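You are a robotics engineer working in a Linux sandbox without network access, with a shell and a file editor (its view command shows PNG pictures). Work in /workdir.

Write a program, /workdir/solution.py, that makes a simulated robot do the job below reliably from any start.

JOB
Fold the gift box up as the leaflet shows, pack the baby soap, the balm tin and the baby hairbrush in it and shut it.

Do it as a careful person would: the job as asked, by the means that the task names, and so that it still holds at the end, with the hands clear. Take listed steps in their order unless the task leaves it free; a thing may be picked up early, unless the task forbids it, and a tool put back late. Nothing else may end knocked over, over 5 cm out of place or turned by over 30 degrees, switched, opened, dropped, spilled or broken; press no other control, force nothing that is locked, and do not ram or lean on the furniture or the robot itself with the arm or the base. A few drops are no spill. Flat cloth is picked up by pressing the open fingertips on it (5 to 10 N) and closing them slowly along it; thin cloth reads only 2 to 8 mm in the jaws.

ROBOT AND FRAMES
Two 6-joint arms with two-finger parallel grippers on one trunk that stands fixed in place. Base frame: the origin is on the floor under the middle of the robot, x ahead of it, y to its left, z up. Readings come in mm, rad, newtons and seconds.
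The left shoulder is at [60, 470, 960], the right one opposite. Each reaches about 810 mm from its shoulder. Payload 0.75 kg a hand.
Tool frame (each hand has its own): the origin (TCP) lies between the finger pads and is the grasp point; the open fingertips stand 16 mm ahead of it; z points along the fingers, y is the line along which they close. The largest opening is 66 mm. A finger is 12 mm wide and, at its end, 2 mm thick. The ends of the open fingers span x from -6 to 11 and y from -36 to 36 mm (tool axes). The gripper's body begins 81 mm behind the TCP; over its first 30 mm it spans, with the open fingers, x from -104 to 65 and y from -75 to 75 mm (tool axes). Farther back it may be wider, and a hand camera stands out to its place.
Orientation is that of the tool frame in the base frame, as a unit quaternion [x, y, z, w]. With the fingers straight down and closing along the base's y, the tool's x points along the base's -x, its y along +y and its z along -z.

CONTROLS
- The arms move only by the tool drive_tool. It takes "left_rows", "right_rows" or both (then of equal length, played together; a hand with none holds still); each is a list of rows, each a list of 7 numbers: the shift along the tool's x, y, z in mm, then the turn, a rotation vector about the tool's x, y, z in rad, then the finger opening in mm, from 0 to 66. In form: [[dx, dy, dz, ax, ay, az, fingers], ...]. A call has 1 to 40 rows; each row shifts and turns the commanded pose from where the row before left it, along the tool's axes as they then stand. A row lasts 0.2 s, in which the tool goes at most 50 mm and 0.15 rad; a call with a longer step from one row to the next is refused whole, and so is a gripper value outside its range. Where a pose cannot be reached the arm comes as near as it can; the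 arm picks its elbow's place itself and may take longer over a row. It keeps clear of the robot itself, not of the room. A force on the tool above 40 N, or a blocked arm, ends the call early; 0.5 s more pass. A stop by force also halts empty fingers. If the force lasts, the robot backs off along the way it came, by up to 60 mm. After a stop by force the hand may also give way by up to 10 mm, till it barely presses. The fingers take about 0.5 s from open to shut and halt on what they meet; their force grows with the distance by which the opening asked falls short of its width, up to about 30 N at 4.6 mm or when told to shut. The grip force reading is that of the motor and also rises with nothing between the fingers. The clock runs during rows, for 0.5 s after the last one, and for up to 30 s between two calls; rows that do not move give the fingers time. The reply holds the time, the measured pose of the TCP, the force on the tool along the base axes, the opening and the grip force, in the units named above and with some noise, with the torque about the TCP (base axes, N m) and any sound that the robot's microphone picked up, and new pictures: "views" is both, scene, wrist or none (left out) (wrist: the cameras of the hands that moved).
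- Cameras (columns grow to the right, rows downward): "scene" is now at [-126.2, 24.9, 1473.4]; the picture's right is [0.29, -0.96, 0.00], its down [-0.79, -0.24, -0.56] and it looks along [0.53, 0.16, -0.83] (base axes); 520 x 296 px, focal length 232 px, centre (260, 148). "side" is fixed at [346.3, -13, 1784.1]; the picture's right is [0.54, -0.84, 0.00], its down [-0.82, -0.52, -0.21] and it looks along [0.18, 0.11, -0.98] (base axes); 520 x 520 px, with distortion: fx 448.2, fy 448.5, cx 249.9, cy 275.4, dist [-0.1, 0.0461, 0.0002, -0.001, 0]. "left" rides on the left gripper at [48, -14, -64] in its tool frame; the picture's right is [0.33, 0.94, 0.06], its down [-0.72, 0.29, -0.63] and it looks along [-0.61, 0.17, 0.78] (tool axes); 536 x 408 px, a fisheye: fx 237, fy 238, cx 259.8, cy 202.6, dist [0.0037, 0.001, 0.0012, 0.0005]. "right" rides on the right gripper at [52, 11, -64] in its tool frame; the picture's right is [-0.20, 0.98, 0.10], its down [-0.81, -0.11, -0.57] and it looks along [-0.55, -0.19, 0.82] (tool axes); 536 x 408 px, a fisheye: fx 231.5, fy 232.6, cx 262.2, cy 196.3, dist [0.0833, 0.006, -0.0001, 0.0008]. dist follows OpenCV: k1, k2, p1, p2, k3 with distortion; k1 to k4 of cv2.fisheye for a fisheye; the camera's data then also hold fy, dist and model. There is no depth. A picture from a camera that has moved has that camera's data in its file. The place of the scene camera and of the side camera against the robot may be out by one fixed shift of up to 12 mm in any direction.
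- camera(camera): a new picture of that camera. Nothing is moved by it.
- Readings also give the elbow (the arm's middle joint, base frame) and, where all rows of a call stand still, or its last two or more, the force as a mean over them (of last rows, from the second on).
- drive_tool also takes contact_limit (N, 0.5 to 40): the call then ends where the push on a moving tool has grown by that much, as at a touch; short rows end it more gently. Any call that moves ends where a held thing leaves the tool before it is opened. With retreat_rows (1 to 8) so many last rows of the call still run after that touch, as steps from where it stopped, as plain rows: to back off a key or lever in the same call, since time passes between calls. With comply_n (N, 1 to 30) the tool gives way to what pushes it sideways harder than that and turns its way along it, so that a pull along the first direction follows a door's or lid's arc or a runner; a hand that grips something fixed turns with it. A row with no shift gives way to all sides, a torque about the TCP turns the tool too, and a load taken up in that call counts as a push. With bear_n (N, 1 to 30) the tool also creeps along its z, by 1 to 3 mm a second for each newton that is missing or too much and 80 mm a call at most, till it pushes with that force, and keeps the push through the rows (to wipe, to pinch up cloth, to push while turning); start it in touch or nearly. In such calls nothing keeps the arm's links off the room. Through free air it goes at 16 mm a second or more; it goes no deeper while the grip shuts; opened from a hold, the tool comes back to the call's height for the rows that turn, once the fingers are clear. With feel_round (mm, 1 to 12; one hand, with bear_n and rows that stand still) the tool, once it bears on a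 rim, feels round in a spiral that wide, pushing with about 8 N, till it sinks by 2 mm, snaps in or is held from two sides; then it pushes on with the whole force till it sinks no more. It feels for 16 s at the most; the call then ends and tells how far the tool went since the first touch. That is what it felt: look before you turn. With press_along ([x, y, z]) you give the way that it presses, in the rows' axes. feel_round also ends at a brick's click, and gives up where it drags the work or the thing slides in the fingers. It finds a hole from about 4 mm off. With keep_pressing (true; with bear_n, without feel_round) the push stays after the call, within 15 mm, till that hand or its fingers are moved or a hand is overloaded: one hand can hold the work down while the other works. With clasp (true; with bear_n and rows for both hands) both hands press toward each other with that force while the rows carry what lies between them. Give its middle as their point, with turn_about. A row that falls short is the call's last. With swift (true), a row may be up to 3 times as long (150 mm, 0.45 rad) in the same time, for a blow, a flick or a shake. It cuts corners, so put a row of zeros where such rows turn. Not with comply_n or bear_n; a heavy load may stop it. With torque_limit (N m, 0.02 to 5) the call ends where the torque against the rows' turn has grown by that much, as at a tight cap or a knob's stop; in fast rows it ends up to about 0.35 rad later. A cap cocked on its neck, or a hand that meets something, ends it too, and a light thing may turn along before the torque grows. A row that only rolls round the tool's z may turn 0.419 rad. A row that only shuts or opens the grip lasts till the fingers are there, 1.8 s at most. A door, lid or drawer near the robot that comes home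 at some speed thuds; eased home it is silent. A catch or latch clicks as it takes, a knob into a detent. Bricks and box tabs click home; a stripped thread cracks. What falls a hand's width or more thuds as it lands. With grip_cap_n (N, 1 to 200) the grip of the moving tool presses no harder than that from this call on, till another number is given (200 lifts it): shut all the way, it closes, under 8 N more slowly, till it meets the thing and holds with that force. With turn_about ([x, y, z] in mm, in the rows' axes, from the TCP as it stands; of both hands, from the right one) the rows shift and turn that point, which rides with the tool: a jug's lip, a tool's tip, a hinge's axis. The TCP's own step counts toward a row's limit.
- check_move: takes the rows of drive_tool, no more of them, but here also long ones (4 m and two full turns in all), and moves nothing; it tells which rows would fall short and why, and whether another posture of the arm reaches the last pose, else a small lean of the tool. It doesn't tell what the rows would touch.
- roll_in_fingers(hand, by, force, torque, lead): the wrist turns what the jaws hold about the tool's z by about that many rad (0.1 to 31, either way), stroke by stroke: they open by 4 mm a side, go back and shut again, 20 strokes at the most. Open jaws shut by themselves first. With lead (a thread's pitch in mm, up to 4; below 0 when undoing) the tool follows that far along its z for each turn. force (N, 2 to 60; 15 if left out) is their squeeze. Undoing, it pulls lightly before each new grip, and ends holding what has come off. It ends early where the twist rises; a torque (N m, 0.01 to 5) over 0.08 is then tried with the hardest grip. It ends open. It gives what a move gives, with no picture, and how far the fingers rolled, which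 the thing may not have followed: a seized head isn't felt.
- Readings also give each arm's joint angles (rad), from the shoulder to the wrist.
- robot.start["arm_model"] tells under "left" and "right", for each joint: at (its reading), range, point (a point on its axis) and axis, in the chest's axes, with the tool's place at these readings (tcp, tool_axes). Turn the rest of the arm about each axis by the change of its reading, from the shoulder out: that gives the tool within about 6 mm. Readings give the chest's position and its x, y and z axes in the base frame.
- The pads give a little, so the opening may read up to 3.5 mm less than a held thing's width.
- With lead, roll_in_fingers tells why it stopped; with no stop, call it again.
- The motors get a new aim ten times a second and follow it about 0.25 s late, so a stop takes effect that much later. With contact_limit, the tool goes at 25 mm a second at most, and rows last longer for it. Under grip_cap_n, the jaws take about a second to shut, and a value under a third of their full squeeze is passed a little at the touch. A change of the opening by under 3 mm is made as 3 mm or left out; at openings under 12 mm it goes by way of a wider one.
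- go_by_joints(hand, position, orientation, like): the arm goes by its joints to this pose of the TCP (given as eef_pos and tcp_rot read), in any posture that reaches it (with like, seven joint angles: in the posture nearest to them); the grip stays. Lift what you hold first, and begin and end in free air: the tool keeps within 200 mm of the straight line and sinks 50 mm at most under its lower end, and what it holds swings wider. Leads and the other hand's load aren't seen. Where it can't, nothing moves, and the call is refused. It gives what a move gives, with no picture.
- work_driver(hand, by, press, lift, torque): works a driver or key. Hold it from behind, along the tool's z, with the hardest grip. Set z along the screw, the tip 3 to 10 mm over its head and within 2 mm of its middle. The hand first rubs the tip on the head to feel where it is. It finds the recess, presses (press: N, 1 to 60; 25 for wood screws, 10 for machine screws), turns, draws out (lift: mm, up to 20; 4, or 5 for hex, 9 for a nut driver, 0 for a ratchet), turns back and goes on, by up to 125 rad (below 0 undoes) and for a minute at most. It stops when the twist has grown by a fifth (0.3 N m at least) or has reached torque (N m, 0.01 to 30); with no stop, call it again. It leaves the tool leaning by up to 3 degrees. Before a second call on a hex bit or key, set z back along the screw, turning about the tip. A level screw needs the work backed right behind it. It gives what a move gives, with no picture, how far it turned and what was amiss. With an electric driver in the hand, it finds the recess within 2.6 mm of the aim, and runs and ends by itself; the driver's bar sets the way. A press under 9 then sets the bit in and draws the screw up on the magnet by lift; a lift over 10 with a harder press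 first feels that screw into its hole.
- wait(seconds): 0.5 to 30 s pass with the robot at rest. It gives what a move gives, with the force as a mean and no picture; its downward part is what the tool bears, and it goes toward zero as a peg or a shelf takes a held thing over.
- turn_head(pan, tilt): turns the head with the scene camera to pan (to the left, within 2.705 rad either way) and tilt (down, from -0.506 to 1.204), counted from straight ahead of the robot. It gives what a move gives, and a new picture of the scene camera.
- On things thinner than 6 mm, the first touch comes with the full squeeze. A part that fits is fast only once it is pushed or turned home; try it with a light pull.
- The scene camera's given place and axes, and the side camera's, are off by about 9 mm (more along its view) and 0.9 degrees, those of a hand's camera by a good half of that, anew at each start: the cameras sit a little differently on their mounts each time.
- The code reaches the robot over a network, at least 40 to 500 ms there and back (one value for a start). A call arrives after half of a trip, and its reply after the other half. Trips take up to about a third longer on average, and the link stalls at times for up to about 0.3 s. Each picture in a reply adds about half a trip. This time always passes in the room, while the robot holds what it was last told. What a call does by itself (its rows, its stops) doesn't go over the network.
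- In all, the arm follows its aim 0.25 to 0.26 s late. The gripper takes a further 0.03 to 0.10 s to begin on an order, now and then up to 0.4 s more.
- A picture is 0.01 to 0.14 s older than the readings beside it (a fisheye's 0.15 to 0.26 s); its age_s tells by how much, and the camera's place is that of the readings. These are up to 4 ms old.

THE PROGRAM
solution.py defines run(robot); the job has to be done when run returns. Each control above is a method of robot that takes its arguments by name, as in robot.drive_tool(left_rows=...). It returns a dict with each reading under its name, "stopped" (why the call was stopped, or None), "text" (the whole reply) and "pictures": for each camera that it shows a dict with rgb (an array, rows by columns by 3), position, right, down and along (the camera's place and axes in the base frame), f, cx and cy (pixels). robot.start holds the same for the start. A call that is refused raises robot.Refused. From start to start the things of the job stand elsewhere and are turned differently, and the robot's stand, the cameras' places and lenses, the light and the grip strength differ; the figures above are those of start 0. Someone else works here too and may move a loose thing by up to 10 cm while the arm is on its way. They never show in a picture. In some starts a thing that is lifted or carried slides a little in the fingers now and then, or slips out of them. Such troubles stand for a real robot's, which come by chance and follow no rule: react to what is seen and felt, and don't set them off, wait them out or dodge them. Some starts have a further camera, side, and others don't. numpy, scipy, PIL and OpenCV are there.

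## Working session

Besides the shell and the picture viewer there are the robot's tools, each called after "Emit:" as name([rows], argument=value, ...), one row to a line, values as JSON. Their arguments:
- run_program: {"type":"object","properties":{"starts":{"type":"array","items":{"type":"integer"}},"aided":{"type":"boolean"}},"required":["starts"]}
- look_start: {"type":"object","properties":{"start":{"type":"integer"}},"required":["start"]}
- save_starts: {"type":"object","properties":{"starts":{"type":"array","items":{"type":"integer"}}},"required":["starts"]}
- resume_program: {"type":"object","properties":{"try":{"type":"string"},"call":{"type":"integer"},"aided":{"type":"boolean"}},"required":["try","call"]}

Start 0 reads:
clock: 0.0
left_eef_pos: [358.4, 213.5, 1048.6]
left_tcp_rot: [0.002, 1.0, 0.005, -0.006]
left_force: [0.5, 0.7, -0.4]
left_wrist_torque: [-0.04, 0.02, 0.01]
left_grip_width: 65.9
left_gripper_force: 0.1
left_joint angles: [0.709, 0.126, 0.0, 1.45, 0.002, 1.581, 0.705]
left_elbow: [133.2, 407.1, 1249.9]
right_eef_pos: [327.3, -130.1, 1004.5]
right_tcp_rot: [-0.003, 1.0, -0.005, -0.005]
right_force: [-0.5, 0.3, -0.8]
right_wrist_torque: [-0.01, 0.0, 0.01]
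right_grip_width: 65.9
right_gripper_force: 0.0
right_joint angles: [0.904, 0.267, 0.0, 1.401, 0.003, 1.487, 0.897]
right_elbow: [145.0, -362.9, 1234.0]
chest position: [0.1, -0.0, 960.0]
chest axes: [[1.0, 0.0, 0.0], [0.0, 1.0, 0.0], [0.0, 0.0, 1.0]]
head pan, tilt: [0.298, 0.983]
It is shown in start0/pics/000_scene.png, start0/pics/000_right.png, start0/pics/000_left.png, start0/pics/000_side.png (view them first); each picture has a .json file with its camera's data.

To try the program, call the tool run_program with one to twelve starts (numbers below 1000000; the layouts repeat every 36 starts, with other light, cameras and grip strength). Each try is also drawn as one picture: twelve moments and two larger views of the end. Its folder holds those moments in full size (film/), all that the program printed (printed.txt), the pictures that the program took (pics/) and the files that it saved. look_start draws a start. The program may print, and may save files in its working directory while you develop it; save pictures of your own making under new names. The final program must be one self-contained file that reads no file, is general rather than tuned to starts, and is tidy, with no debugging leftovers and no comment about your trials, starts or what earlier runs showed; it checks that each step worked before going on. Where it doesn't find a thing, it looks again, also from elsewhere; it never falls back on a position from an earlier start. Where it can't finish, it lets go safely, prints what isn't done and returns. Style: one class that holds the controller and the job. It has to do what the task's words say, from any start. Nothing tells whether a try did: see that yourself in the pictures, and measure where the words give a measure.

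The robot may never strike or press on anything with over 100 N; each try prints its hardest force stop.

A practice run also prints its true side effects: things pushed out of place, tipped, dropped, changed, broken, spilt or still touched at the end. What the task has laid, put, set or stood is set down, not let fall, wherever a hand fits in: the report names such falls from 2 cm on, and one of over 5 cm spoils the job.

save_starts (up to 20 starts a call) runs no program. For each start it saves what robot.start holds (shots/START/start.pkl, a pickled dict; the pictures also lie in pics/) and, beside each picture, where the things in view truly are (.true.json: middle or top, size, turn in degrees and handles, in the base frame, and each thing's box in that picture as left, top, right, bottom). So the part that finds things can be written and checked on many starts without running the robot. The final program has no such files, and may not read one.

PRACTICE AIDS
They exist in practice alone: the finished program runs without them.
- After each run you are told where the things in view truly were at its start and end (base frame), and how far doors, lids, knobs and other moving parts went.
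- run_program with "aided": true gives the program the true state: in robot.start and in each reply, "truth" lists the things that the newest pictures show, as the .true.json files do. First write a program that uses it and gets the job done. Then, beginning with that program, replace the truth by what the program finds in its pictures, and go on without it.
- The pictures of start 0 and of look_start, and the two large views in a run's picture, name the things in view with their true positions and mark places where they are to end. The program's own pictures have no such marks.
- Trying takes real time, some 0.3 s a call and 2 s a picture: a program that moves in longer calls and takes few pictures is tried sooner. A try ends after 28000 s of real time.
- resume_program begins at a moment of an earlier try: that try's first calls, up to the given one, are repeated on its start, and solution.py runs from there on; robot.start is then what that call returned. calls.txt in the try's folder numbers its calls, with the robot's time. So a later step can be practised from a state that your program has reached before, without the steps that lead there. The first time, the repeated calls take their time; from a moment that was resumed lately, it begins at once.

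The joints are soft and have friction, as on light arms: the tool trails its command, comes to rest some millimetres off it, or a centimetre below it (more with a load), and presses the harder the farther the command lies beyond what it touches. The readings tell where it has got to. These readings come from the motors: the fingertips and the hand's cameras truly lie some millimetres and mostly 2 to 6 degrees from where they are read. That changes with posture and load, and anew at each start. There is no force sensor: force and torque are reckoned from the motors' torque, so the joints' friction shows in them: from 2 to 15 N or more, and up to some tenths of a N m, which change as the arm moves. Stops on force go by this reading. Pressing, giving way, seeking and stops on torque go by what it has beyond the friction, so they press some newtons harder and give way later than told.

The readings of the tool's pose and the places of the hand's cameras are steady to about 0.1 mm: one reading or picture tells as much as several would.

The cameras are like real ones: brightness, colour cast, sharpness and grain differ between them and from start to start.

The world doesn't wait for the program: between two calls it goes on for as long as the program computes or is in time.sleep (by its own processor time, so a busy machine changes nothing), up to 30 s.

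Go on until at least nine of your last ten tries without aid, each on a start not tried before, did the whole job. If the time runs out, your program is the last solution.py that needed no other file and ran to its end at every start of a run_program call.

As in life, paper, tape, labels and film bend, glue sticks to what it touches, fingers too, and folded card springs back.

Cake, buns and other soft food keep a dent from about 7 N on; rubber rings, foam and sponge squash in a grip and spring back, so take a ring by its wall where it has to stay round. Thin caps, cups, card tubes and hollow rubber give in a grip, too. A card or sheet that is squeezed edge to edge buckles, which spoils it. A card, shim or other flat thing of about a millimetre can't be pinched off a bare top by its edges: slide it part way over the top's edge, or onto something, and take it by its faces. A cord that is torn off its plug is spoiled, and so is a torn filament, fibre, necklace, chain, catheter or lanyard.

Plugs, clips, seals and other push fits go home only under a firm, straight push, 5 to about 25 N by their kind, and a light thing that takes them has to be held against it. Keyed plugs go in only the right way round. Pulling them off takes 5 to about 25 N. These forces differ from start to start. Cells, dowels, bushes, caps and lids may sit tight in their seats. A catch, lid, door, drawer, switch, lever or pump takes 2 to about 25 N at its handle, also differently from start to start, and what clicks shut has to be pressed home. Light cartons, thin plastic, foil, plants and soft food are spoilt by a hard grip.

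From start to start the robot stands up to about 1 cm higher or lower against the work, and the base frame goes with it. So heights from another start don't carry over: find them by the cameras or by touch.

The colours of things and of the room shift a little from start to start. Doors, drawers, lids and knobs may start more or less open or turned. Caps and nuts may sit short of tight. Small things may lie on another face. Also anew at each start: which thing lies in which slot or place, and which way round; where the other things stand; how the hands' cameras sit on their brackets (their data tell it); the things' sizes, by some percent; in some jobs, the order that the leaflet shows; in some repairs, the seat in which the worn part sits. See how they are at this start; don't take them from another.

```bash
cd /workdir; ls -laR . | head -50; for f in start0/pics/*.json; do echo $f; cat $f; echo; done; nproc; free -g; python3 -c "import cv2, scipy, numpy; print(cv2.__version__, scipy.__version__, numpy.__version__)"
```

```text
.:
total 16
drwxr-xr-x  4 agent agent 4096 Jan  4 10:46 .
drwxr-xr-x 22 root  root  4096 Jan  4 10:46 ..
drwxr-xr-x  2 agent agent 4096 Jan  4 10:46 pics
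drwxr-xr-x  3 agent agent 4096 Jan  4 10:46 start0

./pics:
total 8
drwxr-xr-x 2 agent agent 4096 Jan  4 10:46 .
drwxr-xr-x 4 agent agent 4096 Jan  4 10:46 ..

./start0:
total 12
drwxr-xr-x 3 agent agent 4096 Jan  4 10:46 .
drwxr-xr-x 4 agent agent 4096 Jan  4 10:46 ..
drwxr-xr-x 2 agent agent 4096 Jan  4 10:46 pics

./start0/pics:
total 1312
drwxr-xr-x 2 agent agent   4096 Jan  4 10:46 .
drwxr-xr-x 3 agent agent   4096 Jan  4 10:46 ..
-rw-r--r-- 1 agent agent    270 Jan  1  1970 000_left.json
-rw-r--r-- 1 agent agent 312686 Jan  1  1970 000_left.png
-rw-r--r-- 1 agent agent    273 Jan  1  1970 000_right.json
-rw-r--r-- 1 agent agent 290481 Jan  1  1970 000_right.png
-rw-r--r-- 1 agent agent    195 Jan  1  1970 000_scene.json
-rw-r--r-- 1 agent agent 262059 Jan  1  1970 000_scene.png
-rw-r--r-- 1 agent agent    269 Jan  1  1970 000_side.json
-rw-r--r-- 1 agent agent 447175 Jan  1  1970 000_side.png
start0/pics/000_left.json
{"position": [311.1, 198.5, 1114.4], "right": [-0.3277, 0.9438, -0.0431], "down": [0.7295, 0.2818, 0.6231], "along": [0.6003, 0.1729, -0.781], "f": 237.0, "cx": 259.8, "cy": 202.6, "fy": 238.0, "dist": [0.0037, 0.001, 0.0012, 0.0005], "model": "fisheye", "age_s": 0.245}
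start0/pics/000_right.json
{"position": [275.2, -118.4, 1068.5], "right": [0.1946, 0.9748, -0.1088], "down": [0.8192, -0.1005, 0.5645], "along": [0.5394, -0.199, -0.8181], "f": 231.5, "cx": 262.2, "cy": 196.3, "fy": 232.6, "dist": [0.0833, 0.006, -0.0001, 0.0008], "model": "fisheye", "age_s": 0.228}
start0/pics/000_scene.json
{"position": [-126.2, 24.9, 1473.4], "right": [0.2944, -0.9557, 0.0], "down": [-0.7948, -0.2448, -0.5553], "along": [0.5307, 0.1635, -0.8317], "f": 232.4, "cx": 260.0, "cy": 148.0, "age_s": 0.02}
start0/pics/000_side.json
{"position": [346.3, -13.0, 1784.1], "right": [0.5364, -0.844, 0.0], "down": [-0.8248, -0.5242, -0.2121], "along": [0.179, 0.1138, -0.9772], "f": 448.2, "cx": 249.9, "cy": 275.4, "fy": 448.5, "dist": [-0.1, 0.0461, 0.0002, -0.001, 0], "model": "radial", "age_s": 0.085}
2
               total        used        free      shared  buff/cache   available
Mem:               3           0           3           0           0           3
Swap:              0           0           0
4.12.0 1.16.1 2.3.5
```

View /workdir/start0/pics/000_scene.png

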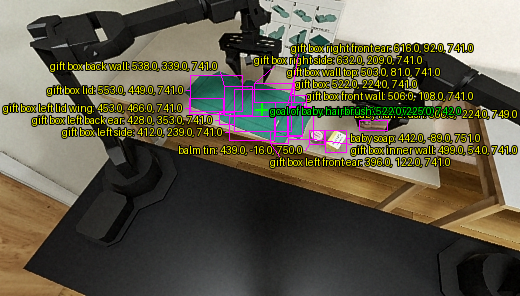

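View /workdir/start0/pics/000_side.png

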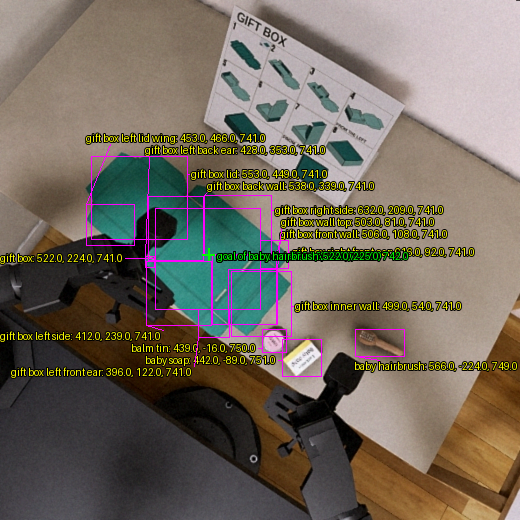

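View /workdir/start0/pics/000_left.png

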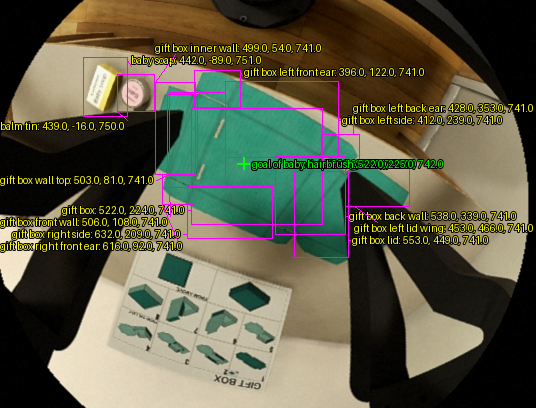

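View /workdir/start0/pics/000_right.png

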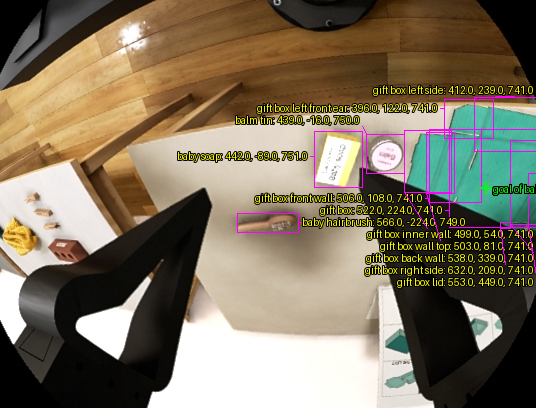

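Emit:
save_starts(starts=[0,1,2,3,4,5,6,7,8,9,10,11])

```text
shots/0: start.pkl, pics/000_scene.true.json, pics/000_right.true.json, pics/000_left.true.json, pics/000_side.true.json
shots/1: start.pkl, pics/000_scene.true.json, pics/000_right.true.json, pics/000_left.true.json, pics/000_side.true.json
shots/2: start.pkl, pics/000_scene.true.json, pics/000_right.true.json, pics/000_left.true.json, pics/000_side.true.json
shots/3: start.pkl, pics/000_scene.true.json, pics/000_right.true.json, pics/000_left.true.json, pics/000_side.true.json
shots/4: start.pkl, pics/000_scene.true.json, pics/000_right.true.json, pics/000_left.true.json, pics/000_side.true.json
shots/5: start.pkl, pics/000_scene.true.json, pics/000_right.true.json, pics/000_left.true.json, pics/000_side.true.json
shots/6: start.pkl, pics/000_scene.true.json, pics/000_right.true.json, pics/000_left.true.json, pics/000_side.true.json
shots/7: start.pkl, pics/000_scene.true.json, pics/000_right.true.json, pics/000_left.true.json, pics/000_side.true.json
shots/8: start.pkl, pics/000_scene.true.json, pics/000_right.true.json, pics/000_left.true.json, pics/000_side.true.json
shots/9: start.pkl, pics/000_scene.true.json, pics/000_right.true.json, pics/000_left.true.json, pics/000_side.true.json
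shots/10: start.pkl, pics/000_scene.true.json, pics/000_right.true.json, pics/000_left.true.json, pics/000_side.true.json
shots/11: start.pkl, pics/000_scene.true.json, pics/000_right.true.json, pics/000_left.true.json, pics/000_side.true.json
```

```bash
cd /workdir; ls -R shots/0; cat shots/0/pics/000_side.true.json; python3 -c "
import pickle
d=pickle.load(open('shots/0/start.pkl','rb'))
for k,v in d.items():
    if k=='pictures':
        for c,p in v.items(): print(c,{a:(b if a!='rgb' else b.shape) for a,b in p.items()})
    else: print(k,v)
"
```

```text
shots/0:
pics
start.pkl

shots/0/pics:
000_left.json
000_left.png
000_left.true.json
000_right.json
000_right.png
000_right.true.json
000_scene.json
000_scene.png
000_scene.true.json
000_side.json
000_side.png
000_side.true.json
{"time_s": 0.0, "things": [{"name": "gift box", "centre": [522.0, 224.0, 741.0], "size": [173.0, 183.0, 3.0], "yaw": -8.0, "tilt": 0, "foot_top_z": [739.0, 742.0], "box": [155, 208, 260, 309]}, {"name": "baby soap", "centre": [442.0, -89.0, 751.0], "size": [75.0, 48.0, 24.0], "yaw": 162.0, "tilt": 0, "foot_top_z": [739.0, 763.0], "box": [282, 339, 321, 376]}, {"name": "gift box inside", "top": [522.0, 225.0, 742.0], "size": [146.0, 146.0], "yaw": -8.0}, {"name": "balm tin", "centre": [439.0, -16.0, 750.0], "size": [52.0, 52.0, 23.0], "yaw": -110.0, "tilt": 0, "foot_top_z": [739.0, 762.0], "box": [262, 329, 286, 352]}, {"name": "baby hairbrush", "centre": [566.0, -224.0, 749.0], "size": [122.0, 34.0, 20.0], "yaw": 98.0, "tilt": 0, "foot_top_z": [739.0, 759.0], "box": [355, 329, 404, 356]}, {"name": "gift box left side", "centre": [412.0, 239.0, 741.0], "moves": "turns", "axis": [0.14, 0.99, 0.0], "pivot": [436.0, 235.0, 741.0], "now": 0.0, "shut_open": [90.0, 0.0], "box": [146, 261, 211, 325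]}, {"name": "gift box left front ear", "centre": [396.0, 122.0, 741.0], "handles": [[403.0, 98.0, 741.0]], "moves": "turns", "axis": [-0.99, 0.14, 0.0], "pivot": [399.0, 151.0, 741.0], "now": -0.0, "shut_open": [90.0, 0.0], "box": [198, 309, 229, 337]}, {"name": "gift box left back ear", "centre": [428.0, 353.0, 741.0], "handles": [[440.0, 373.0, 741.0]], "moves": "turns", "axis": [0.99, -0.14, 0.0], "pivot": [423.0, 326.0, 741.0], "now": 0.0, "shut_open": [90.0, 0.0], "box": [145, 256, 154, 267]}, {"name": "gift box front wall", "centre": [506.0, 108.0, 741.0], "moves": "turns", "axis": [-0.99, 0.14, 0.0], "pivot": [510.0, 133.0, 741.0], "now": -0.0, "shut_open": [90.0, 0.0], "box": [212, 255, 276, 324]}, {"name": "gift box inner wall", "centre": [499.0, 54.0, 741.0], "handles": [[497.0, 38.0, 741.0]], "moves": "turns", "axis": [-0.99, 0.14, 0.0], "pivot": [502.0, 78.0, 741.0], "now": 0.0, "shut_open": [90.0, 0.0], "box": [231, 271, 291, 336]}, {"name": "gift box wall top", "centre": [503.0, 81.0, 741.0], "moves": "turns", "axis": [-0.99, 0.14, 0.0], "pivot": [503.0, 84.0, 741.0], "now": -0.0, "shut_open": [90.0, 0.0], "box": [228, 269, 277, 324]}, {"name": "gift box back wall", "centre": [538.0, 339.0, 741.0], "moves": "turns", "axis": [0.99, -0.14, 0.0], "pivot": [534.0, 314.0, 741.0], "now": -0.0, "shut_open": [90.0, 0.0], "box": [148, 196, 203, 260]}, {"name": "gift box left lid wing", "centre": [453.0, 466.0, 741.0], "handles": [[441.0, 479.0, 741.0]], "moves": "turns", "axis": [0.14, 0.99, 0.0], "pivot": [472.0, 460.0, 741.0], "now": 0.0, "shut_open": [90.0, 0.0], "box": [86, 204, 134, 245]}, {"name": "gift box right side", "centre": [632.0, 209.0, 741.0], "moves": "turns", "axis": [-0.14, -0.99, 0.0], "pivot": [608.0, 212.0, 741.0], "now": 0.0, "shut_open": [90.0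, 0.0], "box": [204, 195, 271, 254]}, {"name": "gift box right front ear", "centre": [616.0, 92.0, 741.0], "handles": [[609.0, 70.0, 741.0]], "moves": "turns", "axis": [-0.99, 0.14, 0.0], "pivot": [621.0, 121.0, 741.0], "now": -0.0, "shut_open": [90.0, 0.0], "box": [260, 240, 288, 268]}, {"name": "gift box lid", "centre": [553.0, 449.0, 741.0], "moves": "turns", "axis": [0.99, -0.14, 0.0], "pivot": [541.0, 363.0, 741.0], "now": 0.0, "shut_open": [90.0, 0.0], "box": [91, 156, 187, 239]}]}stopped None
text clock: 0.0
left_eef_pos: [358.4, 213.5, 1048.6]
left_tcp_rot: [0.002, 1.0, 0.005, -0.006]
left_force: [0.5, 0.7, -0.4]
left_wrist_torque: [-0.04, 0.02, 0.01]
left_grip_width: 65.9
left_gripper_force: 0.1
left_joint angles: [0.709, 0.126, 0.0, 1.45, 0.002, 1.581, 0.705]
left_elbow: [133.2, 407.1, 1249.9]
right_eef_pos: [327.3, -130.1, 1004.5]
right_tcp_rot: [-0.003, 1.0, -0.005, -0.005]
right_force: [-0.5, 0.3, -0.8]
right_wrist_torque: [-0.01, 0.0, 0.01]
right_grip_width: 65.9
right_gripper_force: 0.0
right_joint angles: [0.904, 0.267, 0.0, 1.401, 0.003, 1.487, 0.897]
right_elbow: [145.0, -362.9, 1234.0]
chest position: [0.1, -0.0, 960.0]
chest axes: [[1.0, 0.0, 0.0], [0.0, 1.0, 0.0], [0.0, 0.0, 1.0]]
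head pan, tilt: [0.298, 0.983]
clock 0.0
left_eef_pos [358.4, 213.5, 1048.6]
left_tcp_rot [0.002, 1.0, 0.005, -0.006]
left_force [0.5, 0.7, -0.4]
left_wrist_torque [-0.04, 0.02, 0.01]
left_grip_width 65.9
left_gripper_force 0.1
left_joint angles [0.709, 0.126, 0.0, 1.45, 0.002, 1.581, 0.705]
left_elbow [133.2, 407.1, 1249.9]
right_eef_pos [327.3, -130.1, 1004.5]
right_tcp_rot [-0.003, 1.0, -0.005, -0.005]
right_force [-0.5, 0.3, -0.8]
right_wrist_torque [-0.01, 0.0, 0.01]
right_grip_width 65.9
right_gripper_force 0.0
right_joint angles [0.904, 0.267, 0.0, 1.401, 0.003, 1.487, 0.897]
right_elbow [145.0, -362.9, 1234.0]
chest position [0.1, -0.0, 960.0]
chest axes [[1.0, 0.0, 0.0], [0.0, 1.0, 0.0], [0.0, 0.0, 1.0]]
head pan, tilt [0.298, 0.983]
scene {'position': array([-126.2,   24.9, 1473.4]), 'right': array([ 0.2944, -0.9557,  0.    ]), 'down': array([-0.7948, -0.2448, -0.5553]), 'along': array([ 0.5307,  0.1635, -0.8317]), 'f': 232.4, 'cx': 260.0, 'cy': 148.0, 'age_s': 0.02, 'rgb': (296, 520, 3)}
right {'position': array([ 275.2, -118.4, 1068.5]), 'right': array([ 0.1946,  0.9748, -0.1088]), 'down': array([ 0.8192, -0.1005,  0.5645]), 'along': array([ 0.5394, -0.199 , -0.8181]), 'f': 231.5, 'cx': 262.2, 'cy': 196.3, 'fy': 232.6, 'dist': array([ 0.0833,  0.006 , -0.0001,  0.0008]), 'model': 'fisheye', 'age_s': 0.228, 'rgb': (408, 536, 3)}
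left {'position': array([ 311.1,  198.5, 1114.4]), 'right': array([-0.3277,  0.9438, -0.0431]), 'down': array([0.7295, 0.2818, 0.6231]), 'along': array([ 0.6003,  0.1729, -0.781 ]), 'f': 237.0, 'cx': 259.8, 'cy': 202.6, 'fy': 238.0, 'dist': array([0.0037, 0.001 , 0.0012, 0.0005]), 'model': 'fisheye', 'age_s': 0.245, 'rgb': (408, 536, 3)}
side {'position': array([ 346.3,  -13. , 1784.1]), 'right': array([ 0.5364, -0.844 ,  0.    ]), 'down': array([-0.8248, -0.5242, -0.2121]), 'along': array([ 0.179 ,  0.1138, -0.9772]), 'f': 448.2, 'cx': 249.9, 'cy': 275.4, 'fy': 448.5, 'dist': array([-0.1   ,  0.0461,  0.0002, -0.001 ,  0.    ]), 'model': 'radial', 'age_s': 0.085, 'rgb': (520, 520, 3)}
arm_model {'left': {'at': [0.7093, 0.12584, 0.0, 1.45072, 0.00157, 1.58179, 0.70564], 'range': [[-3.05433, 3.05433], [-1.81514, 1.22173], [0.0, 0.0], [0.03491, 3.10669], [-3.05433, 3.05433], [-1.8326, 2.19911], [-3.05433, 3.05433]], 'point': [[60.0, 470.0, -48.0], [60.0, 470.0, 0.0], [60.0, 470.0, 0.0], [133.4, 407.0, 290.2], [285.2, 276.7, 289.0], [361.0, 211.6, 288.4], [359.6, 212.6, 183.7]], 'axis': [[0.0, 0.0, -1.0], [0.6513, 0.7588, 0.0], [0.0, 0.0, 0.0], [0.6513, 0.7588, 0.0], [-0.7588, 0.6513, 0.0058], [0.6513, 0.7588, -0.0015], [0.0136, -0.0097, 0.9999]], 'slides': [False, False, False, False, False, False, False], 'tcp': [358.4, 213.5, 88.7], 'tool_axes': [[-0.9999, 0.0029, 0.0129], [0.0031, 0.9999, 0.0097], [-0.0128, 0.0097, -0.9999]]}, 'right': {'at': [0.90356, 0.26721, 0.0, 1.4022, 0.00314, 1.48754, 0.89762], 'range': [[-3.05433, 3.05433], [-1.81514, 1.22173], [0.0, 0.0], [0.03491, 3.10669], [-3.05433, 3.05433], [-1.8326, 2.19911], [-3.05433, 3.05433]], 'point': [[60.0, -470.0, -48.1], [60.0, -470.0, 0.0], [60.0, -470.0, 0.0], [144.6, -362.7, 273.6], [267.7, -206.3, 254.0], [329.3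, -128.2, 244.1], [328.1, -129.2, 139.4]], 'axis': [[0.0, 0.0, 1.0], [-0.7855, 0.6189, 0.0], [0.0, 0.0, 0.0], [-0.7855, 0.6189, 0.0], [0.6159, 0.7817, -0.0984], [-0.7853, 0.6191, 0.0031], [-0.0119, -0.0101, -0.9999]], 'slides': [False, False, False, False, False, False, False], 'tcp': [327.0, -130.2, 44.4], 'tool_axes': [[-0.9999, -0.0048, 0.0112], [-0.0049, 0.9999, -0.01], [-0.0111, -0.0101, -0.9999]]}}
```

```bash
cd /workdir; mkdir -p tmp; cat > tmp/m.py <<'E'
import pickle, numpy as np, cv2, json,glob
ims=[]
for s in range(12):
    d=pickle.load(open(f'shots/{s}/start.pkl','rb'))
    print(s,list(d['pictures']), d['left_eef_pos'], d['right_eef_pos'], d['head pan, tilt'])
    ims.append(d['pictures']['side']['rgb'][:,:,::-1])
    T={}
    for f in glob.glob(f'shots/{s}/pics/*.true.json'):
        for t in json.load(open(f))['things']: T[t['name']]=t
    for n,t in T.items():
        if 'size' in t: print('   ',n,t.get('centre',t.get('top')),t['size'],t.get('yaw'),t.get('tilt'))
    if s==0: print(list(T))
print([i.shape for i in ims])
cv2.imwrite('tmp/a.png',np.vstack([np.hstack(ims[i*3:i*3+3]) for i in range(2)]))
cv2.imwrite('tmp/b.png',np.vstack([np.hstack(ims[i*3+6:i*3+9]) for i in range(2)]))
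E
python3 tmp/m.py
```

```text
0 ['scene', 'right', 'left', 'side'] [358.4, 213.5, 1048.6] [327.3, -130.1, 1004.5] [0.298, 0.983]
    gift box [522.0, 224.0, 741.0] [173.0, 183.0, 3.0] -8.0 0
    baby soap [442.0, -89.0, 751.0] [75.0, 48.0, 24.0] 162.0 0
    gift box inside [522.0, 225.0, 742.0] [146.0, 146.0] -8.0 None
    balm tin [439.0, -16.0, 750.0] [52.0, 52.0, 23.0] -110.0 0
    baby hairbrush [566.0, -224.0, 749.0] [122.0, 34.0, 20.0] 98.0 0
['gift box', 'baby soap', 'gift box inside', 'balm tin', 'baby hairbrush', 'gift box left side', 'gift box left front ear', 'gift box left back ear', 'gift box front wall', 'gift box inner wall', 'gift box wall top', 'gift box back wall', 'gift box left lid wing', 'gift box right side', 'gift box right front ear', 'gift box lid']
1 ['scene', 'right', 'left', 'side'] [370.9, 190.1, 976.2] [339.4, -92.6, 997.4] [0.314, 0.866]
    gift box [514.0, 229.0, 744.0] [173.0, 183.0, 3.0] 2.0 0
    baby soap [423.0, -15.0, 753.0] [71.0, 45.0, 21.0] -74.0 0
    gift box inside [514.0, 230.0, 745.0] [146.0, 146.0] 2.0 None
    balm tin [344.0, 0.0, 752.0] [50.0, 50.0, 20.0] -46.0 0
    baby hairbrush [570.0, -155.0, 752.0] [122.0, 34.0, 20.0] 33.0 0
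2 ['scene', 'right', 'left', 'side'] [310.0, 323.3, 1061.7] [286.1, 26.7, 952.9] [0.323, 0.963]
    gift box [236.0, 357.0, 750.0] [173.0, 183.0, 3.0] 3.0 0
    baby soap [406.0, -70.0, 759.0] [77.0, 49.0, 21.0] 87.0 0
    gift box inside [235.0, 358.0, 751.0] [146.0, 146.0] 3.0 None
    balm tin [359.0, 114.0, 758.0] [46.0, 46.0, 20.0] 8.0 0
    baby hairbrush [505.0, 53.0, 758.0] [122.0, 34.0, 20.0] -86.0 0
    leaflet [603.0, 370.0, 881.0] [420.0, 193.0, 265.0] -95.0 0
3 ['scene', 'right', 'left', 'side'] [350.3, 32.6, 974.2] [345.6, -234.3, 1042.0] [-0.579, 1.021]
    gift box [487.0, 36.0, 740.0] [173.0, 183.0, 3.0] -6.0 0
    baby soap [311.0, -304.0, 749.0] [76.0, 49.0, 21.0] -60.0 0
    gift box inside [487.0, 37.0, 741.0] [146.0, 146.0] -6.0 None
    balm tin [305.0, -159.0, 749.0] [51.0, 51.0, 21.0] -95.0 0
    baby hairbrush [569.0, -261.0, 748.0] [122.0, 34.0, 20.0] -168.0 0
4 ['scene', 'right', 'left', 'side'] [279.0, 73.5, 1077.8] [376.6, -178.3, 1003.1] [0.223, 0.852]
    gift box [519.0, 183.0, 745.0] [173.0, 183.0, 3.0] -4.0 0
    baby soap [393.0, -56.0, 755.0] [71.0, 46.0, 23.0] -100.0 0
    gift box inside [519.0, 184.0, 747.0] [146.0, 146.0] -4.0 None
    balm tin [338.0, -164.0, 754.0] [48.0, 48.0, 21.0] 52.0 0
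    baby hairbrush [471.0, -284.0, 754.0] [122.0, 34.0, 20.0] 104.0 0
5 ['scene', 'right', 'left', 'side'] [391.5, 221.0, 982.8] [321.6, -145.1, 1064.4] [-0.171, 1.042]
    gift box [298.0, 101.0, 736.0] [173.0, 183.0, 3.0] 25.0 0
    baby soap [567.0, -121.0, 745.0] [71.0, 46.0, 21.0] 147.0 0
    gift box inside [297.0, 102.0, 737.0] [146.0, 146.0] 25.0 None
    balm tin [562.0, -212.0, 745.0] [50.0, 50.0, 22.0] -131.0 0
    baby hairbrush [603.0, 46.0, 744.0] [122.0, 34.0, 20.0] 82.0 0
    leaflet [449.0, 415.0, 867.0] [420.0, 193.0, 265.0] -48.0 0
6 ['scene', 'right', 'left', 'side'] [323.5, 141.3, 1002.8] [316.7, -155.6, 1022.9] [-0.168, 0.984]
    gift box [440.0, 76.0, 746.0] [173.0, 183.0, 3.0] -24.0 0
    baby soap [308.0, -125.0, 756.0] [68.0, 43.0, 23.0] 122.0 0
    gift box inside [441.0, 77.0, 747.0] [146.0, 146.0] -24.0 None
    balm tin [457.0, -188.0, 755.0] [51.0, 51.0, 21.0] 37.0 0
    baby hairbrush [615.0, -53.0, 754.0] [122.0, 34.0, 20.0] -53.0 0
7 ['scene', 'right', 'left', 'side'] [428.6, 254.9, 969.0] [346.1, -64.9, 1004.7] [0.143, 1.112]
    gift box [481.0, 206.0, 731.0] [173.0, 183.0, 3.0] 8.0 0
    baby soap [249.0, -45.0, 741.0] [76.0, 49.0, 22.0] -8.0 0
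    gift box inside [481.0, 207.0, 733.0] [146.0, 146.0] 8.0 None
    balm tin [381.0, -65.0, 741.0] [50.0, 50.0, 22.0] 137.0 0
    baby hairbrush [481.0, -169.0, 740.0] [122.0, 34.0, 20.0] -27.0 0
8 ['scene', 'right', 'left', 'side'] [316.1, 364.4, 1005.6] [286.0, 16.8, 942.3] [0.508, 0.894]
    gift box [402.0, 373.0, 740.0] [173.0, 183.0, 3.0] 13.0 0
    baby soap [348.0, 19.0, 749.0] [68.0, 43.0, 21.0] -55.0 0
    gift box inside [401.0, 375.0, 741.0] [146.0, 146.0] 13.0 None
    balm tin [355.0, -60.0, 748.0] [48.0, 48.0, 21.0] 56.0 0
    baby hairbrush [481.0, 46.0, 748.0] [122.0, 34.0, 20.0] 37.0 0
9 ['scene', 'right', 'left', 'side'] [346.0, 67.4, 1030.5] [415.5, -257.8, 1022.4] [-0.22, 1.063]
    gift box [385.0, 133.0, 747.0] [173.0, 183.0, 3.0] -22.0 0
    baby soap [330.0, -313.0, 756.0] [70.0, 45.0, 21.0] -120.0 0
    gift box inside [386.0, 134.0, 748.0] [146.0, 146.0] -22.0 None
    balm tin [385.0, -248.0, 756.0] [47.0, 47.0, 21.0] -62.0 0
    baby hairbrush [587.0, -222.0, 755.0] [122.0, 34.0, 20.0] 140.0 0
10 ['scene', 'right', 'left', 'side'] [394.0, 225.8, 987.3] [374.6, -182.4, 1001.7] [-0.106, 0.958]
    gift box [457.0, 162.0, 734.0] [173.0, 183.0, 3.0] -33.0 0
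    baby soap [398.0, -198.0, 743.0] [67.0, 43.0, 21.0] -48.0 0
    gift box inside [458.0, 163.0, 735.0] [146.0, 146.0] -33.0 None
    balm tin [308.0, -98.0, 743.0] [52.0, 52.0, 20.0] -126.0 0
    baby hairbrush [631.0, -112.0, 742.0] [122.0, 34.0, 20.0] -50.0 0
11 ['scene', 'right', 'left', 'side'] [394.1, 402.8, 975.8] [286.8, 18.0, 947.3] [0.658, 1.0]
    gift box [388.0, 321.0, 745.0] [173.0, 183.0, 3.0] 29.0 0
    baby soap [290.0, 43.0, 755.0] [76.0, 49.0, 22.0] 77.0 0
    gift box inside [387.0, 323.0, 746.0] [146.0, 146.0] 29.0 None
    balm tin [286.0, -54.0, 755.0] [53.0, 53.0, 22.0] -76.0 0
    baby hairbrush [575.0, 79.0, 753.0] [122.0, 34.0, 20.0] 2.0 0
[(520, 520, 3), (520, 520, 3), (520, 520, 3), (520, 520, 3), (520, 520, 3), (520, 520, 3), (520, 520, 3), (520, 520, 3), (520, 520, 3), (520, 520, 3), (520, 520, 3), (520, 520, 3)]
```

View /workdir/tmp/a.png

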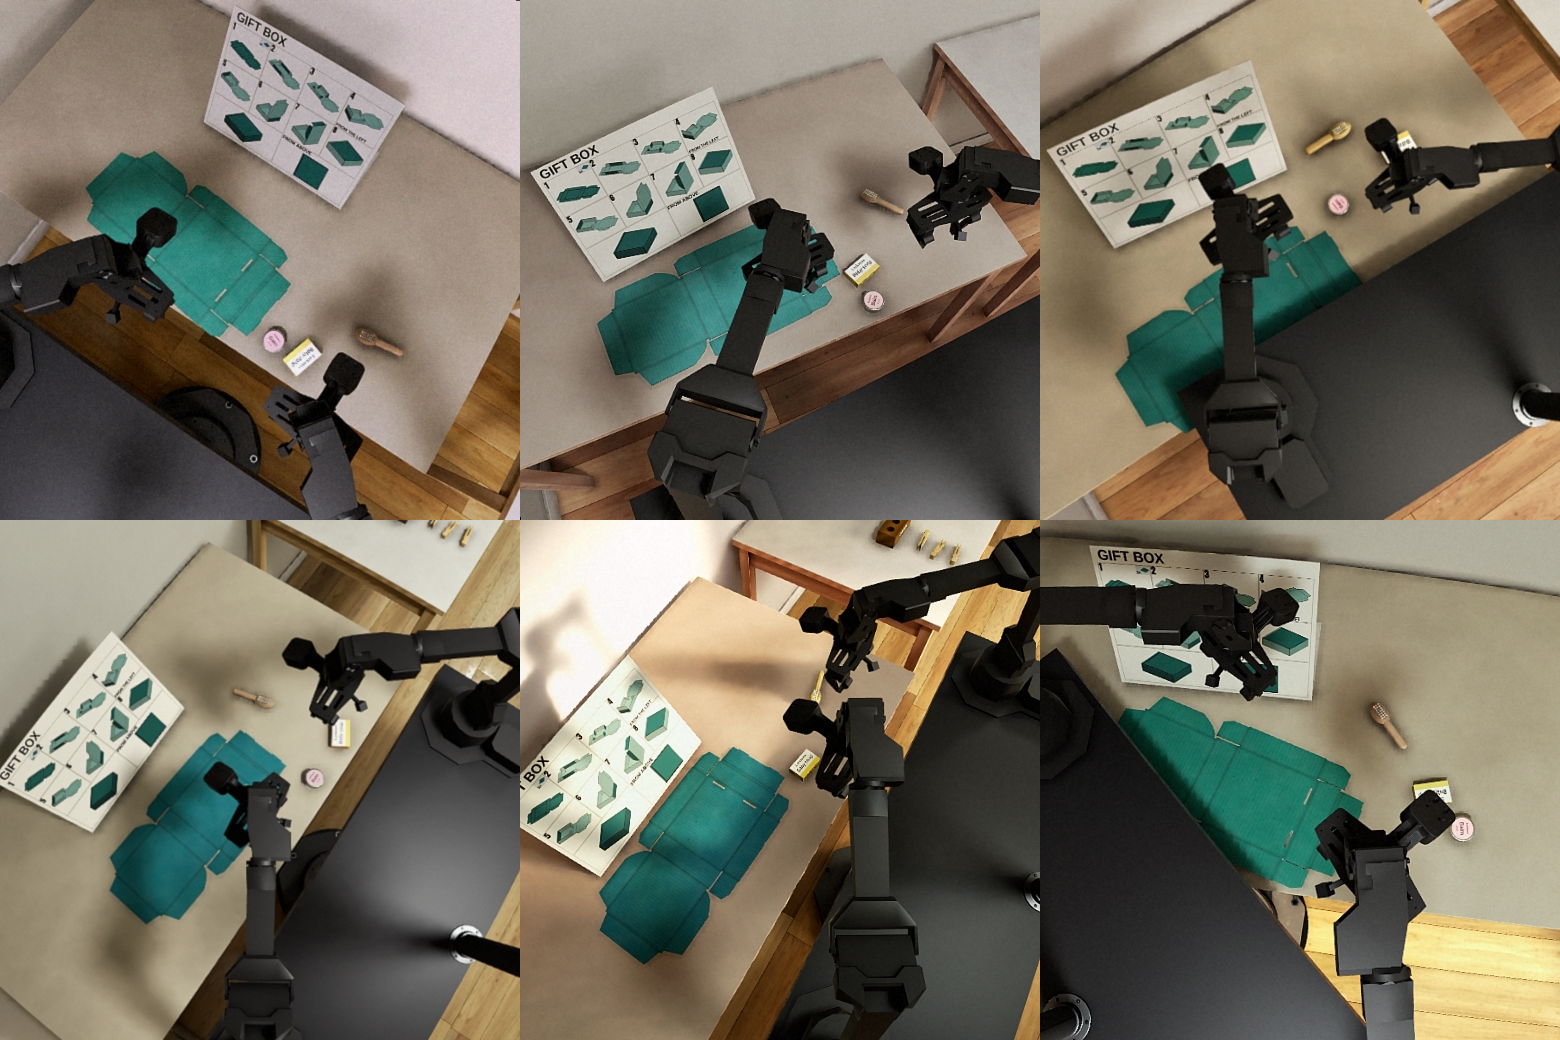

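View /workdir/tmp/b.png

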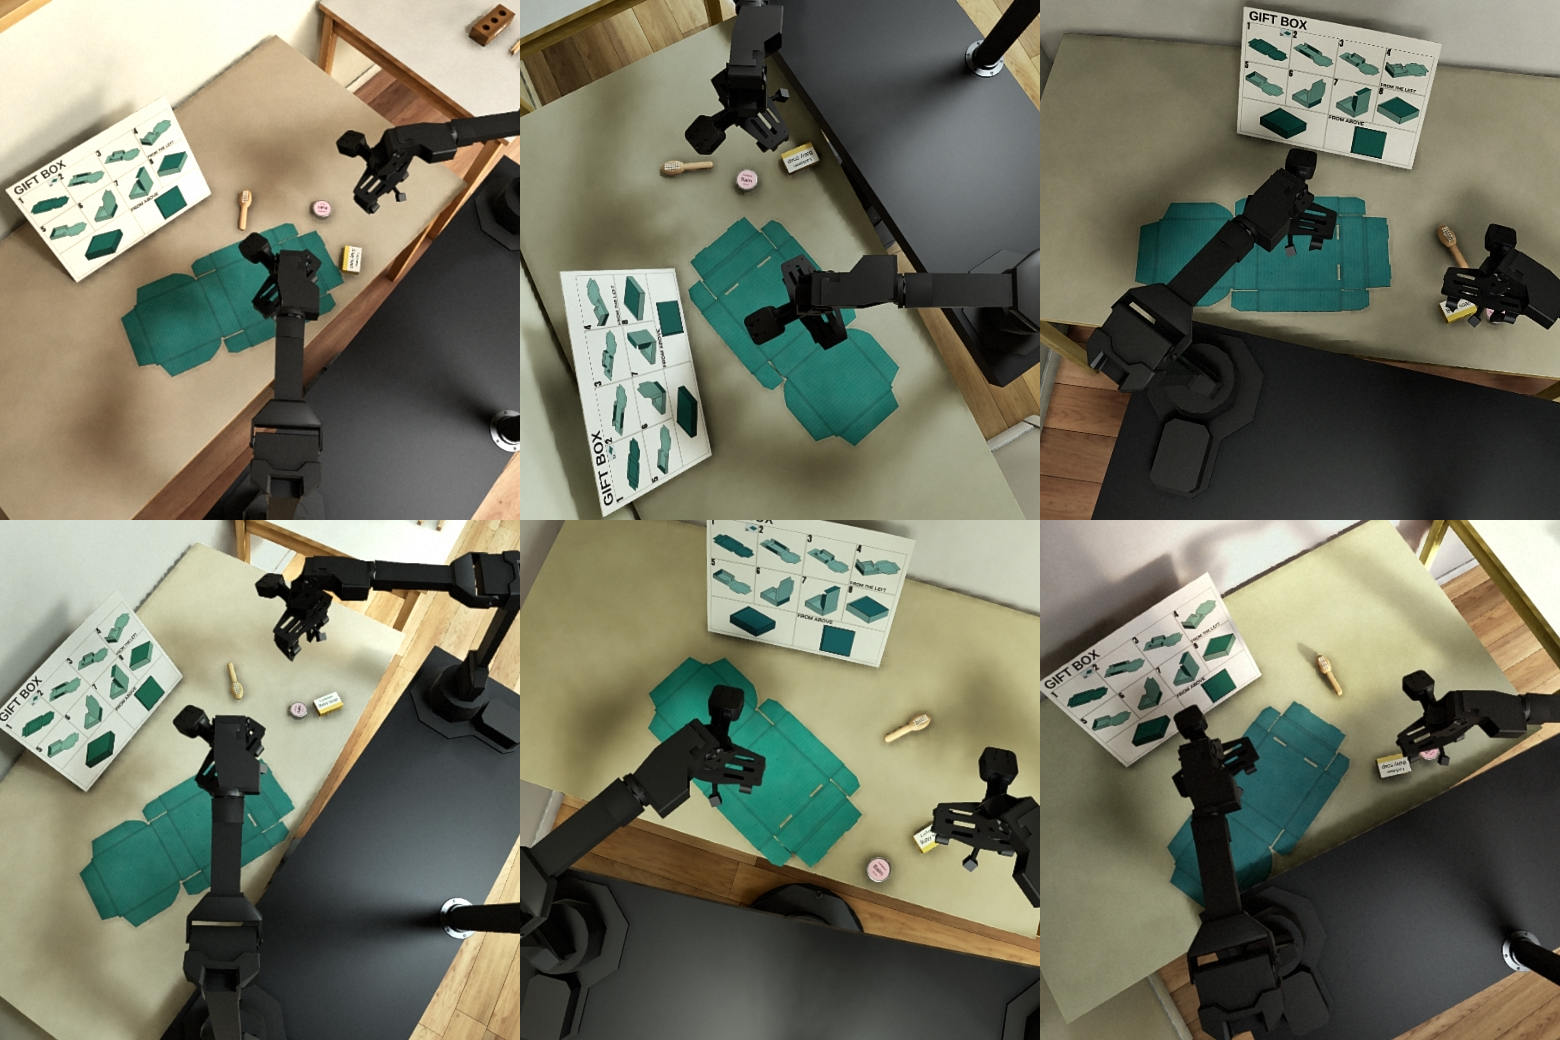

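Emit:
save_starts(starts=[12,13,14,15,16,17,18,19,20,21,22,23,24,25,26,27,28,29,30,31])

```text
shots/12: start.pkl, pics/000_scene.true.json, pics/000_right.true.json, pics/000_left.true.json, pics/000_side.true.json
shots/13: start.pkl, pics/000_scene.true.json, pics/000_right.true.json, pics/000_left.true.json, pics/000_side.true.json
shots/14: start.pkl, pics/000_scene.true.json, pics/000_right.true.json, pics/000_left.true.json, pics/000_side.true.json
shots/15: start.pkl, pics/000_scene.true.json, pics/000_right.true.json, pics/000_left.true.json, pics/000_side.true.json
shots/16: start.pkl, pics/000_scene.true.json, pics/000_right.true.json, pics/000_left.true.json, pics/000_side.true.json
shots/17: start.pkl, pics/000_scene.true.json, pics/000_right.true.json, pics/000_left.true.json, pics/000_side.true.json
shots/18: start.pkl, pics/000_scene.true.json, pics/000_right.true.json, pics/000_left.true.json, pics/000_side.true.json
shots/19: start.pkl, pics/000_scene.true.json, pics/000_right.true.json, pics/000_left.true.json, pics/000_side.true.json
shots/20: start.pkl, pics/000_scene.true.json, pics/000_right.true.json, pics/000_left.true.json, pics/000_side.true.json
shots/21: start.pkl, pics/000_scene.true.json, pics/000_right.true.json, pics/000_left.true.json, pics/000_side.true.json
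shots/22: start.pkl, pics/000_scene.true.json, pics/000_right.true.json, pics/000_left.true.json, pics/000_side.true.json
shots/23: start.pkl, pics/000_scene.true.json, pics/000_right.true.json, pics/000_left.true.json, pics/000_side.true.json
shots/24: start.pkl, pics/000_scene.true.json, pics/000_right.true.json, pics/000_left.true.json, pics/000_side.true.json
shots/25: start.pkl, pics/000_scene.true.json, pics/000_right.true.json, pics/000_left.true.json, pics/000_side.true.json
shots/26: start.pkl, pics/000_scene.true.json, pics/000_right.true.json, pics/000_left.true.json, pics/000_side.true.json
shots/27: start.pkl, pics/000_scene.true.json, pics/000_right.true.json, pics/000_left.true.json, pics/000_side.true.json
shots/28: start.pkl, pics/000_scene.true.json, pics/000_right.true.json, pics/000_left.true.json, pics/000_side.true.json
shots/29: start.pkl, pics/000_scene.true.json, pics/000_right.true.json, pics/000_left.true.json, pics/000_side.true.json
shots/30: start.pkl, pics/000_scene.true.json, pics/000_right.true.json, pics/000_left.true.json, pics/000_side.true.json
shots/31: start.pkl, pics/000_scene.true.json, pics/000_right.true.json, pics/000_left.true.json, pics/000_side.true.json
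```

Emit:
save_starts(starts=[32,33,34,35,36,37,38,39,72,1000,1001,1002,50001,50002])

```text
shots/32: start.pkl, pics/000_scene.true.json, pics/000_right.true.json, pics/000_left.true.json, pics/000_side.true.json
shots/33: start.pkl, pics/000_scene.true.json, pics/000_right.true.json, pics/000_left.true.json, pics/000_side.true.json
shots/34: start.pkl, pics/000_scene.true.json, pics/000_right.true.json, pics/000_left.true.json, pics/000_side.true.json
shots/35: start.pkl, pics/000_scene.true.json, pics/000_right.true.json, pics/000_left.true.json, pics/000_side.true.json
shots/36: start.pkl, pics/000_scene.true.json, pics/000_right.true.json, pics/000_left.true.json, pics/000_side.true.json
shots/37: start.pkl, pics/000_scene.true.json, pics/000_right.true.json, pics/000_left.true.json, pics/000_side.true.json
shots/38: start.pkl, pics/000_scene.true.json, pics/000_right.true.json, pics/000_left.true.json, pics/000_side.true.json
shots/39: start.pkl, pics/000_scene.true.json, pics/000_right.true.json, pics/000_left.true.json, pics/000_side.true.json
shots/72: start.pkl, pics/000_scene.true.json, pics/000_right.true.json, pics/000_left.true.json, pics/000_side.true.json
shots/1000: start.pkl, pics/000_scene.true.json, pics/000_right.true.json, pics/000_left.true.json, pics/000_side.true.json
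shots/1001: start.pkl, pics/000_scene.true.json, pics/000_right.true.json, pics/000_left.true.json, pics/000_side.true.json
shots/1002: start.pkl, pics/000_scene.true.json, pics/000_right.true.json, pics/000_left.true.json, pics/000_side.true.json
shots/50001: start.pkl, pics/000_scene.true.json, pics/000_right.true.json, pics/000_left.true.json, pics/000_side.true.json
shots/50002: start.pkl, pics/000_scene.true.json, pics/000_right.true.json, pics/000_left.true.json, pics/000_side.true.json
```

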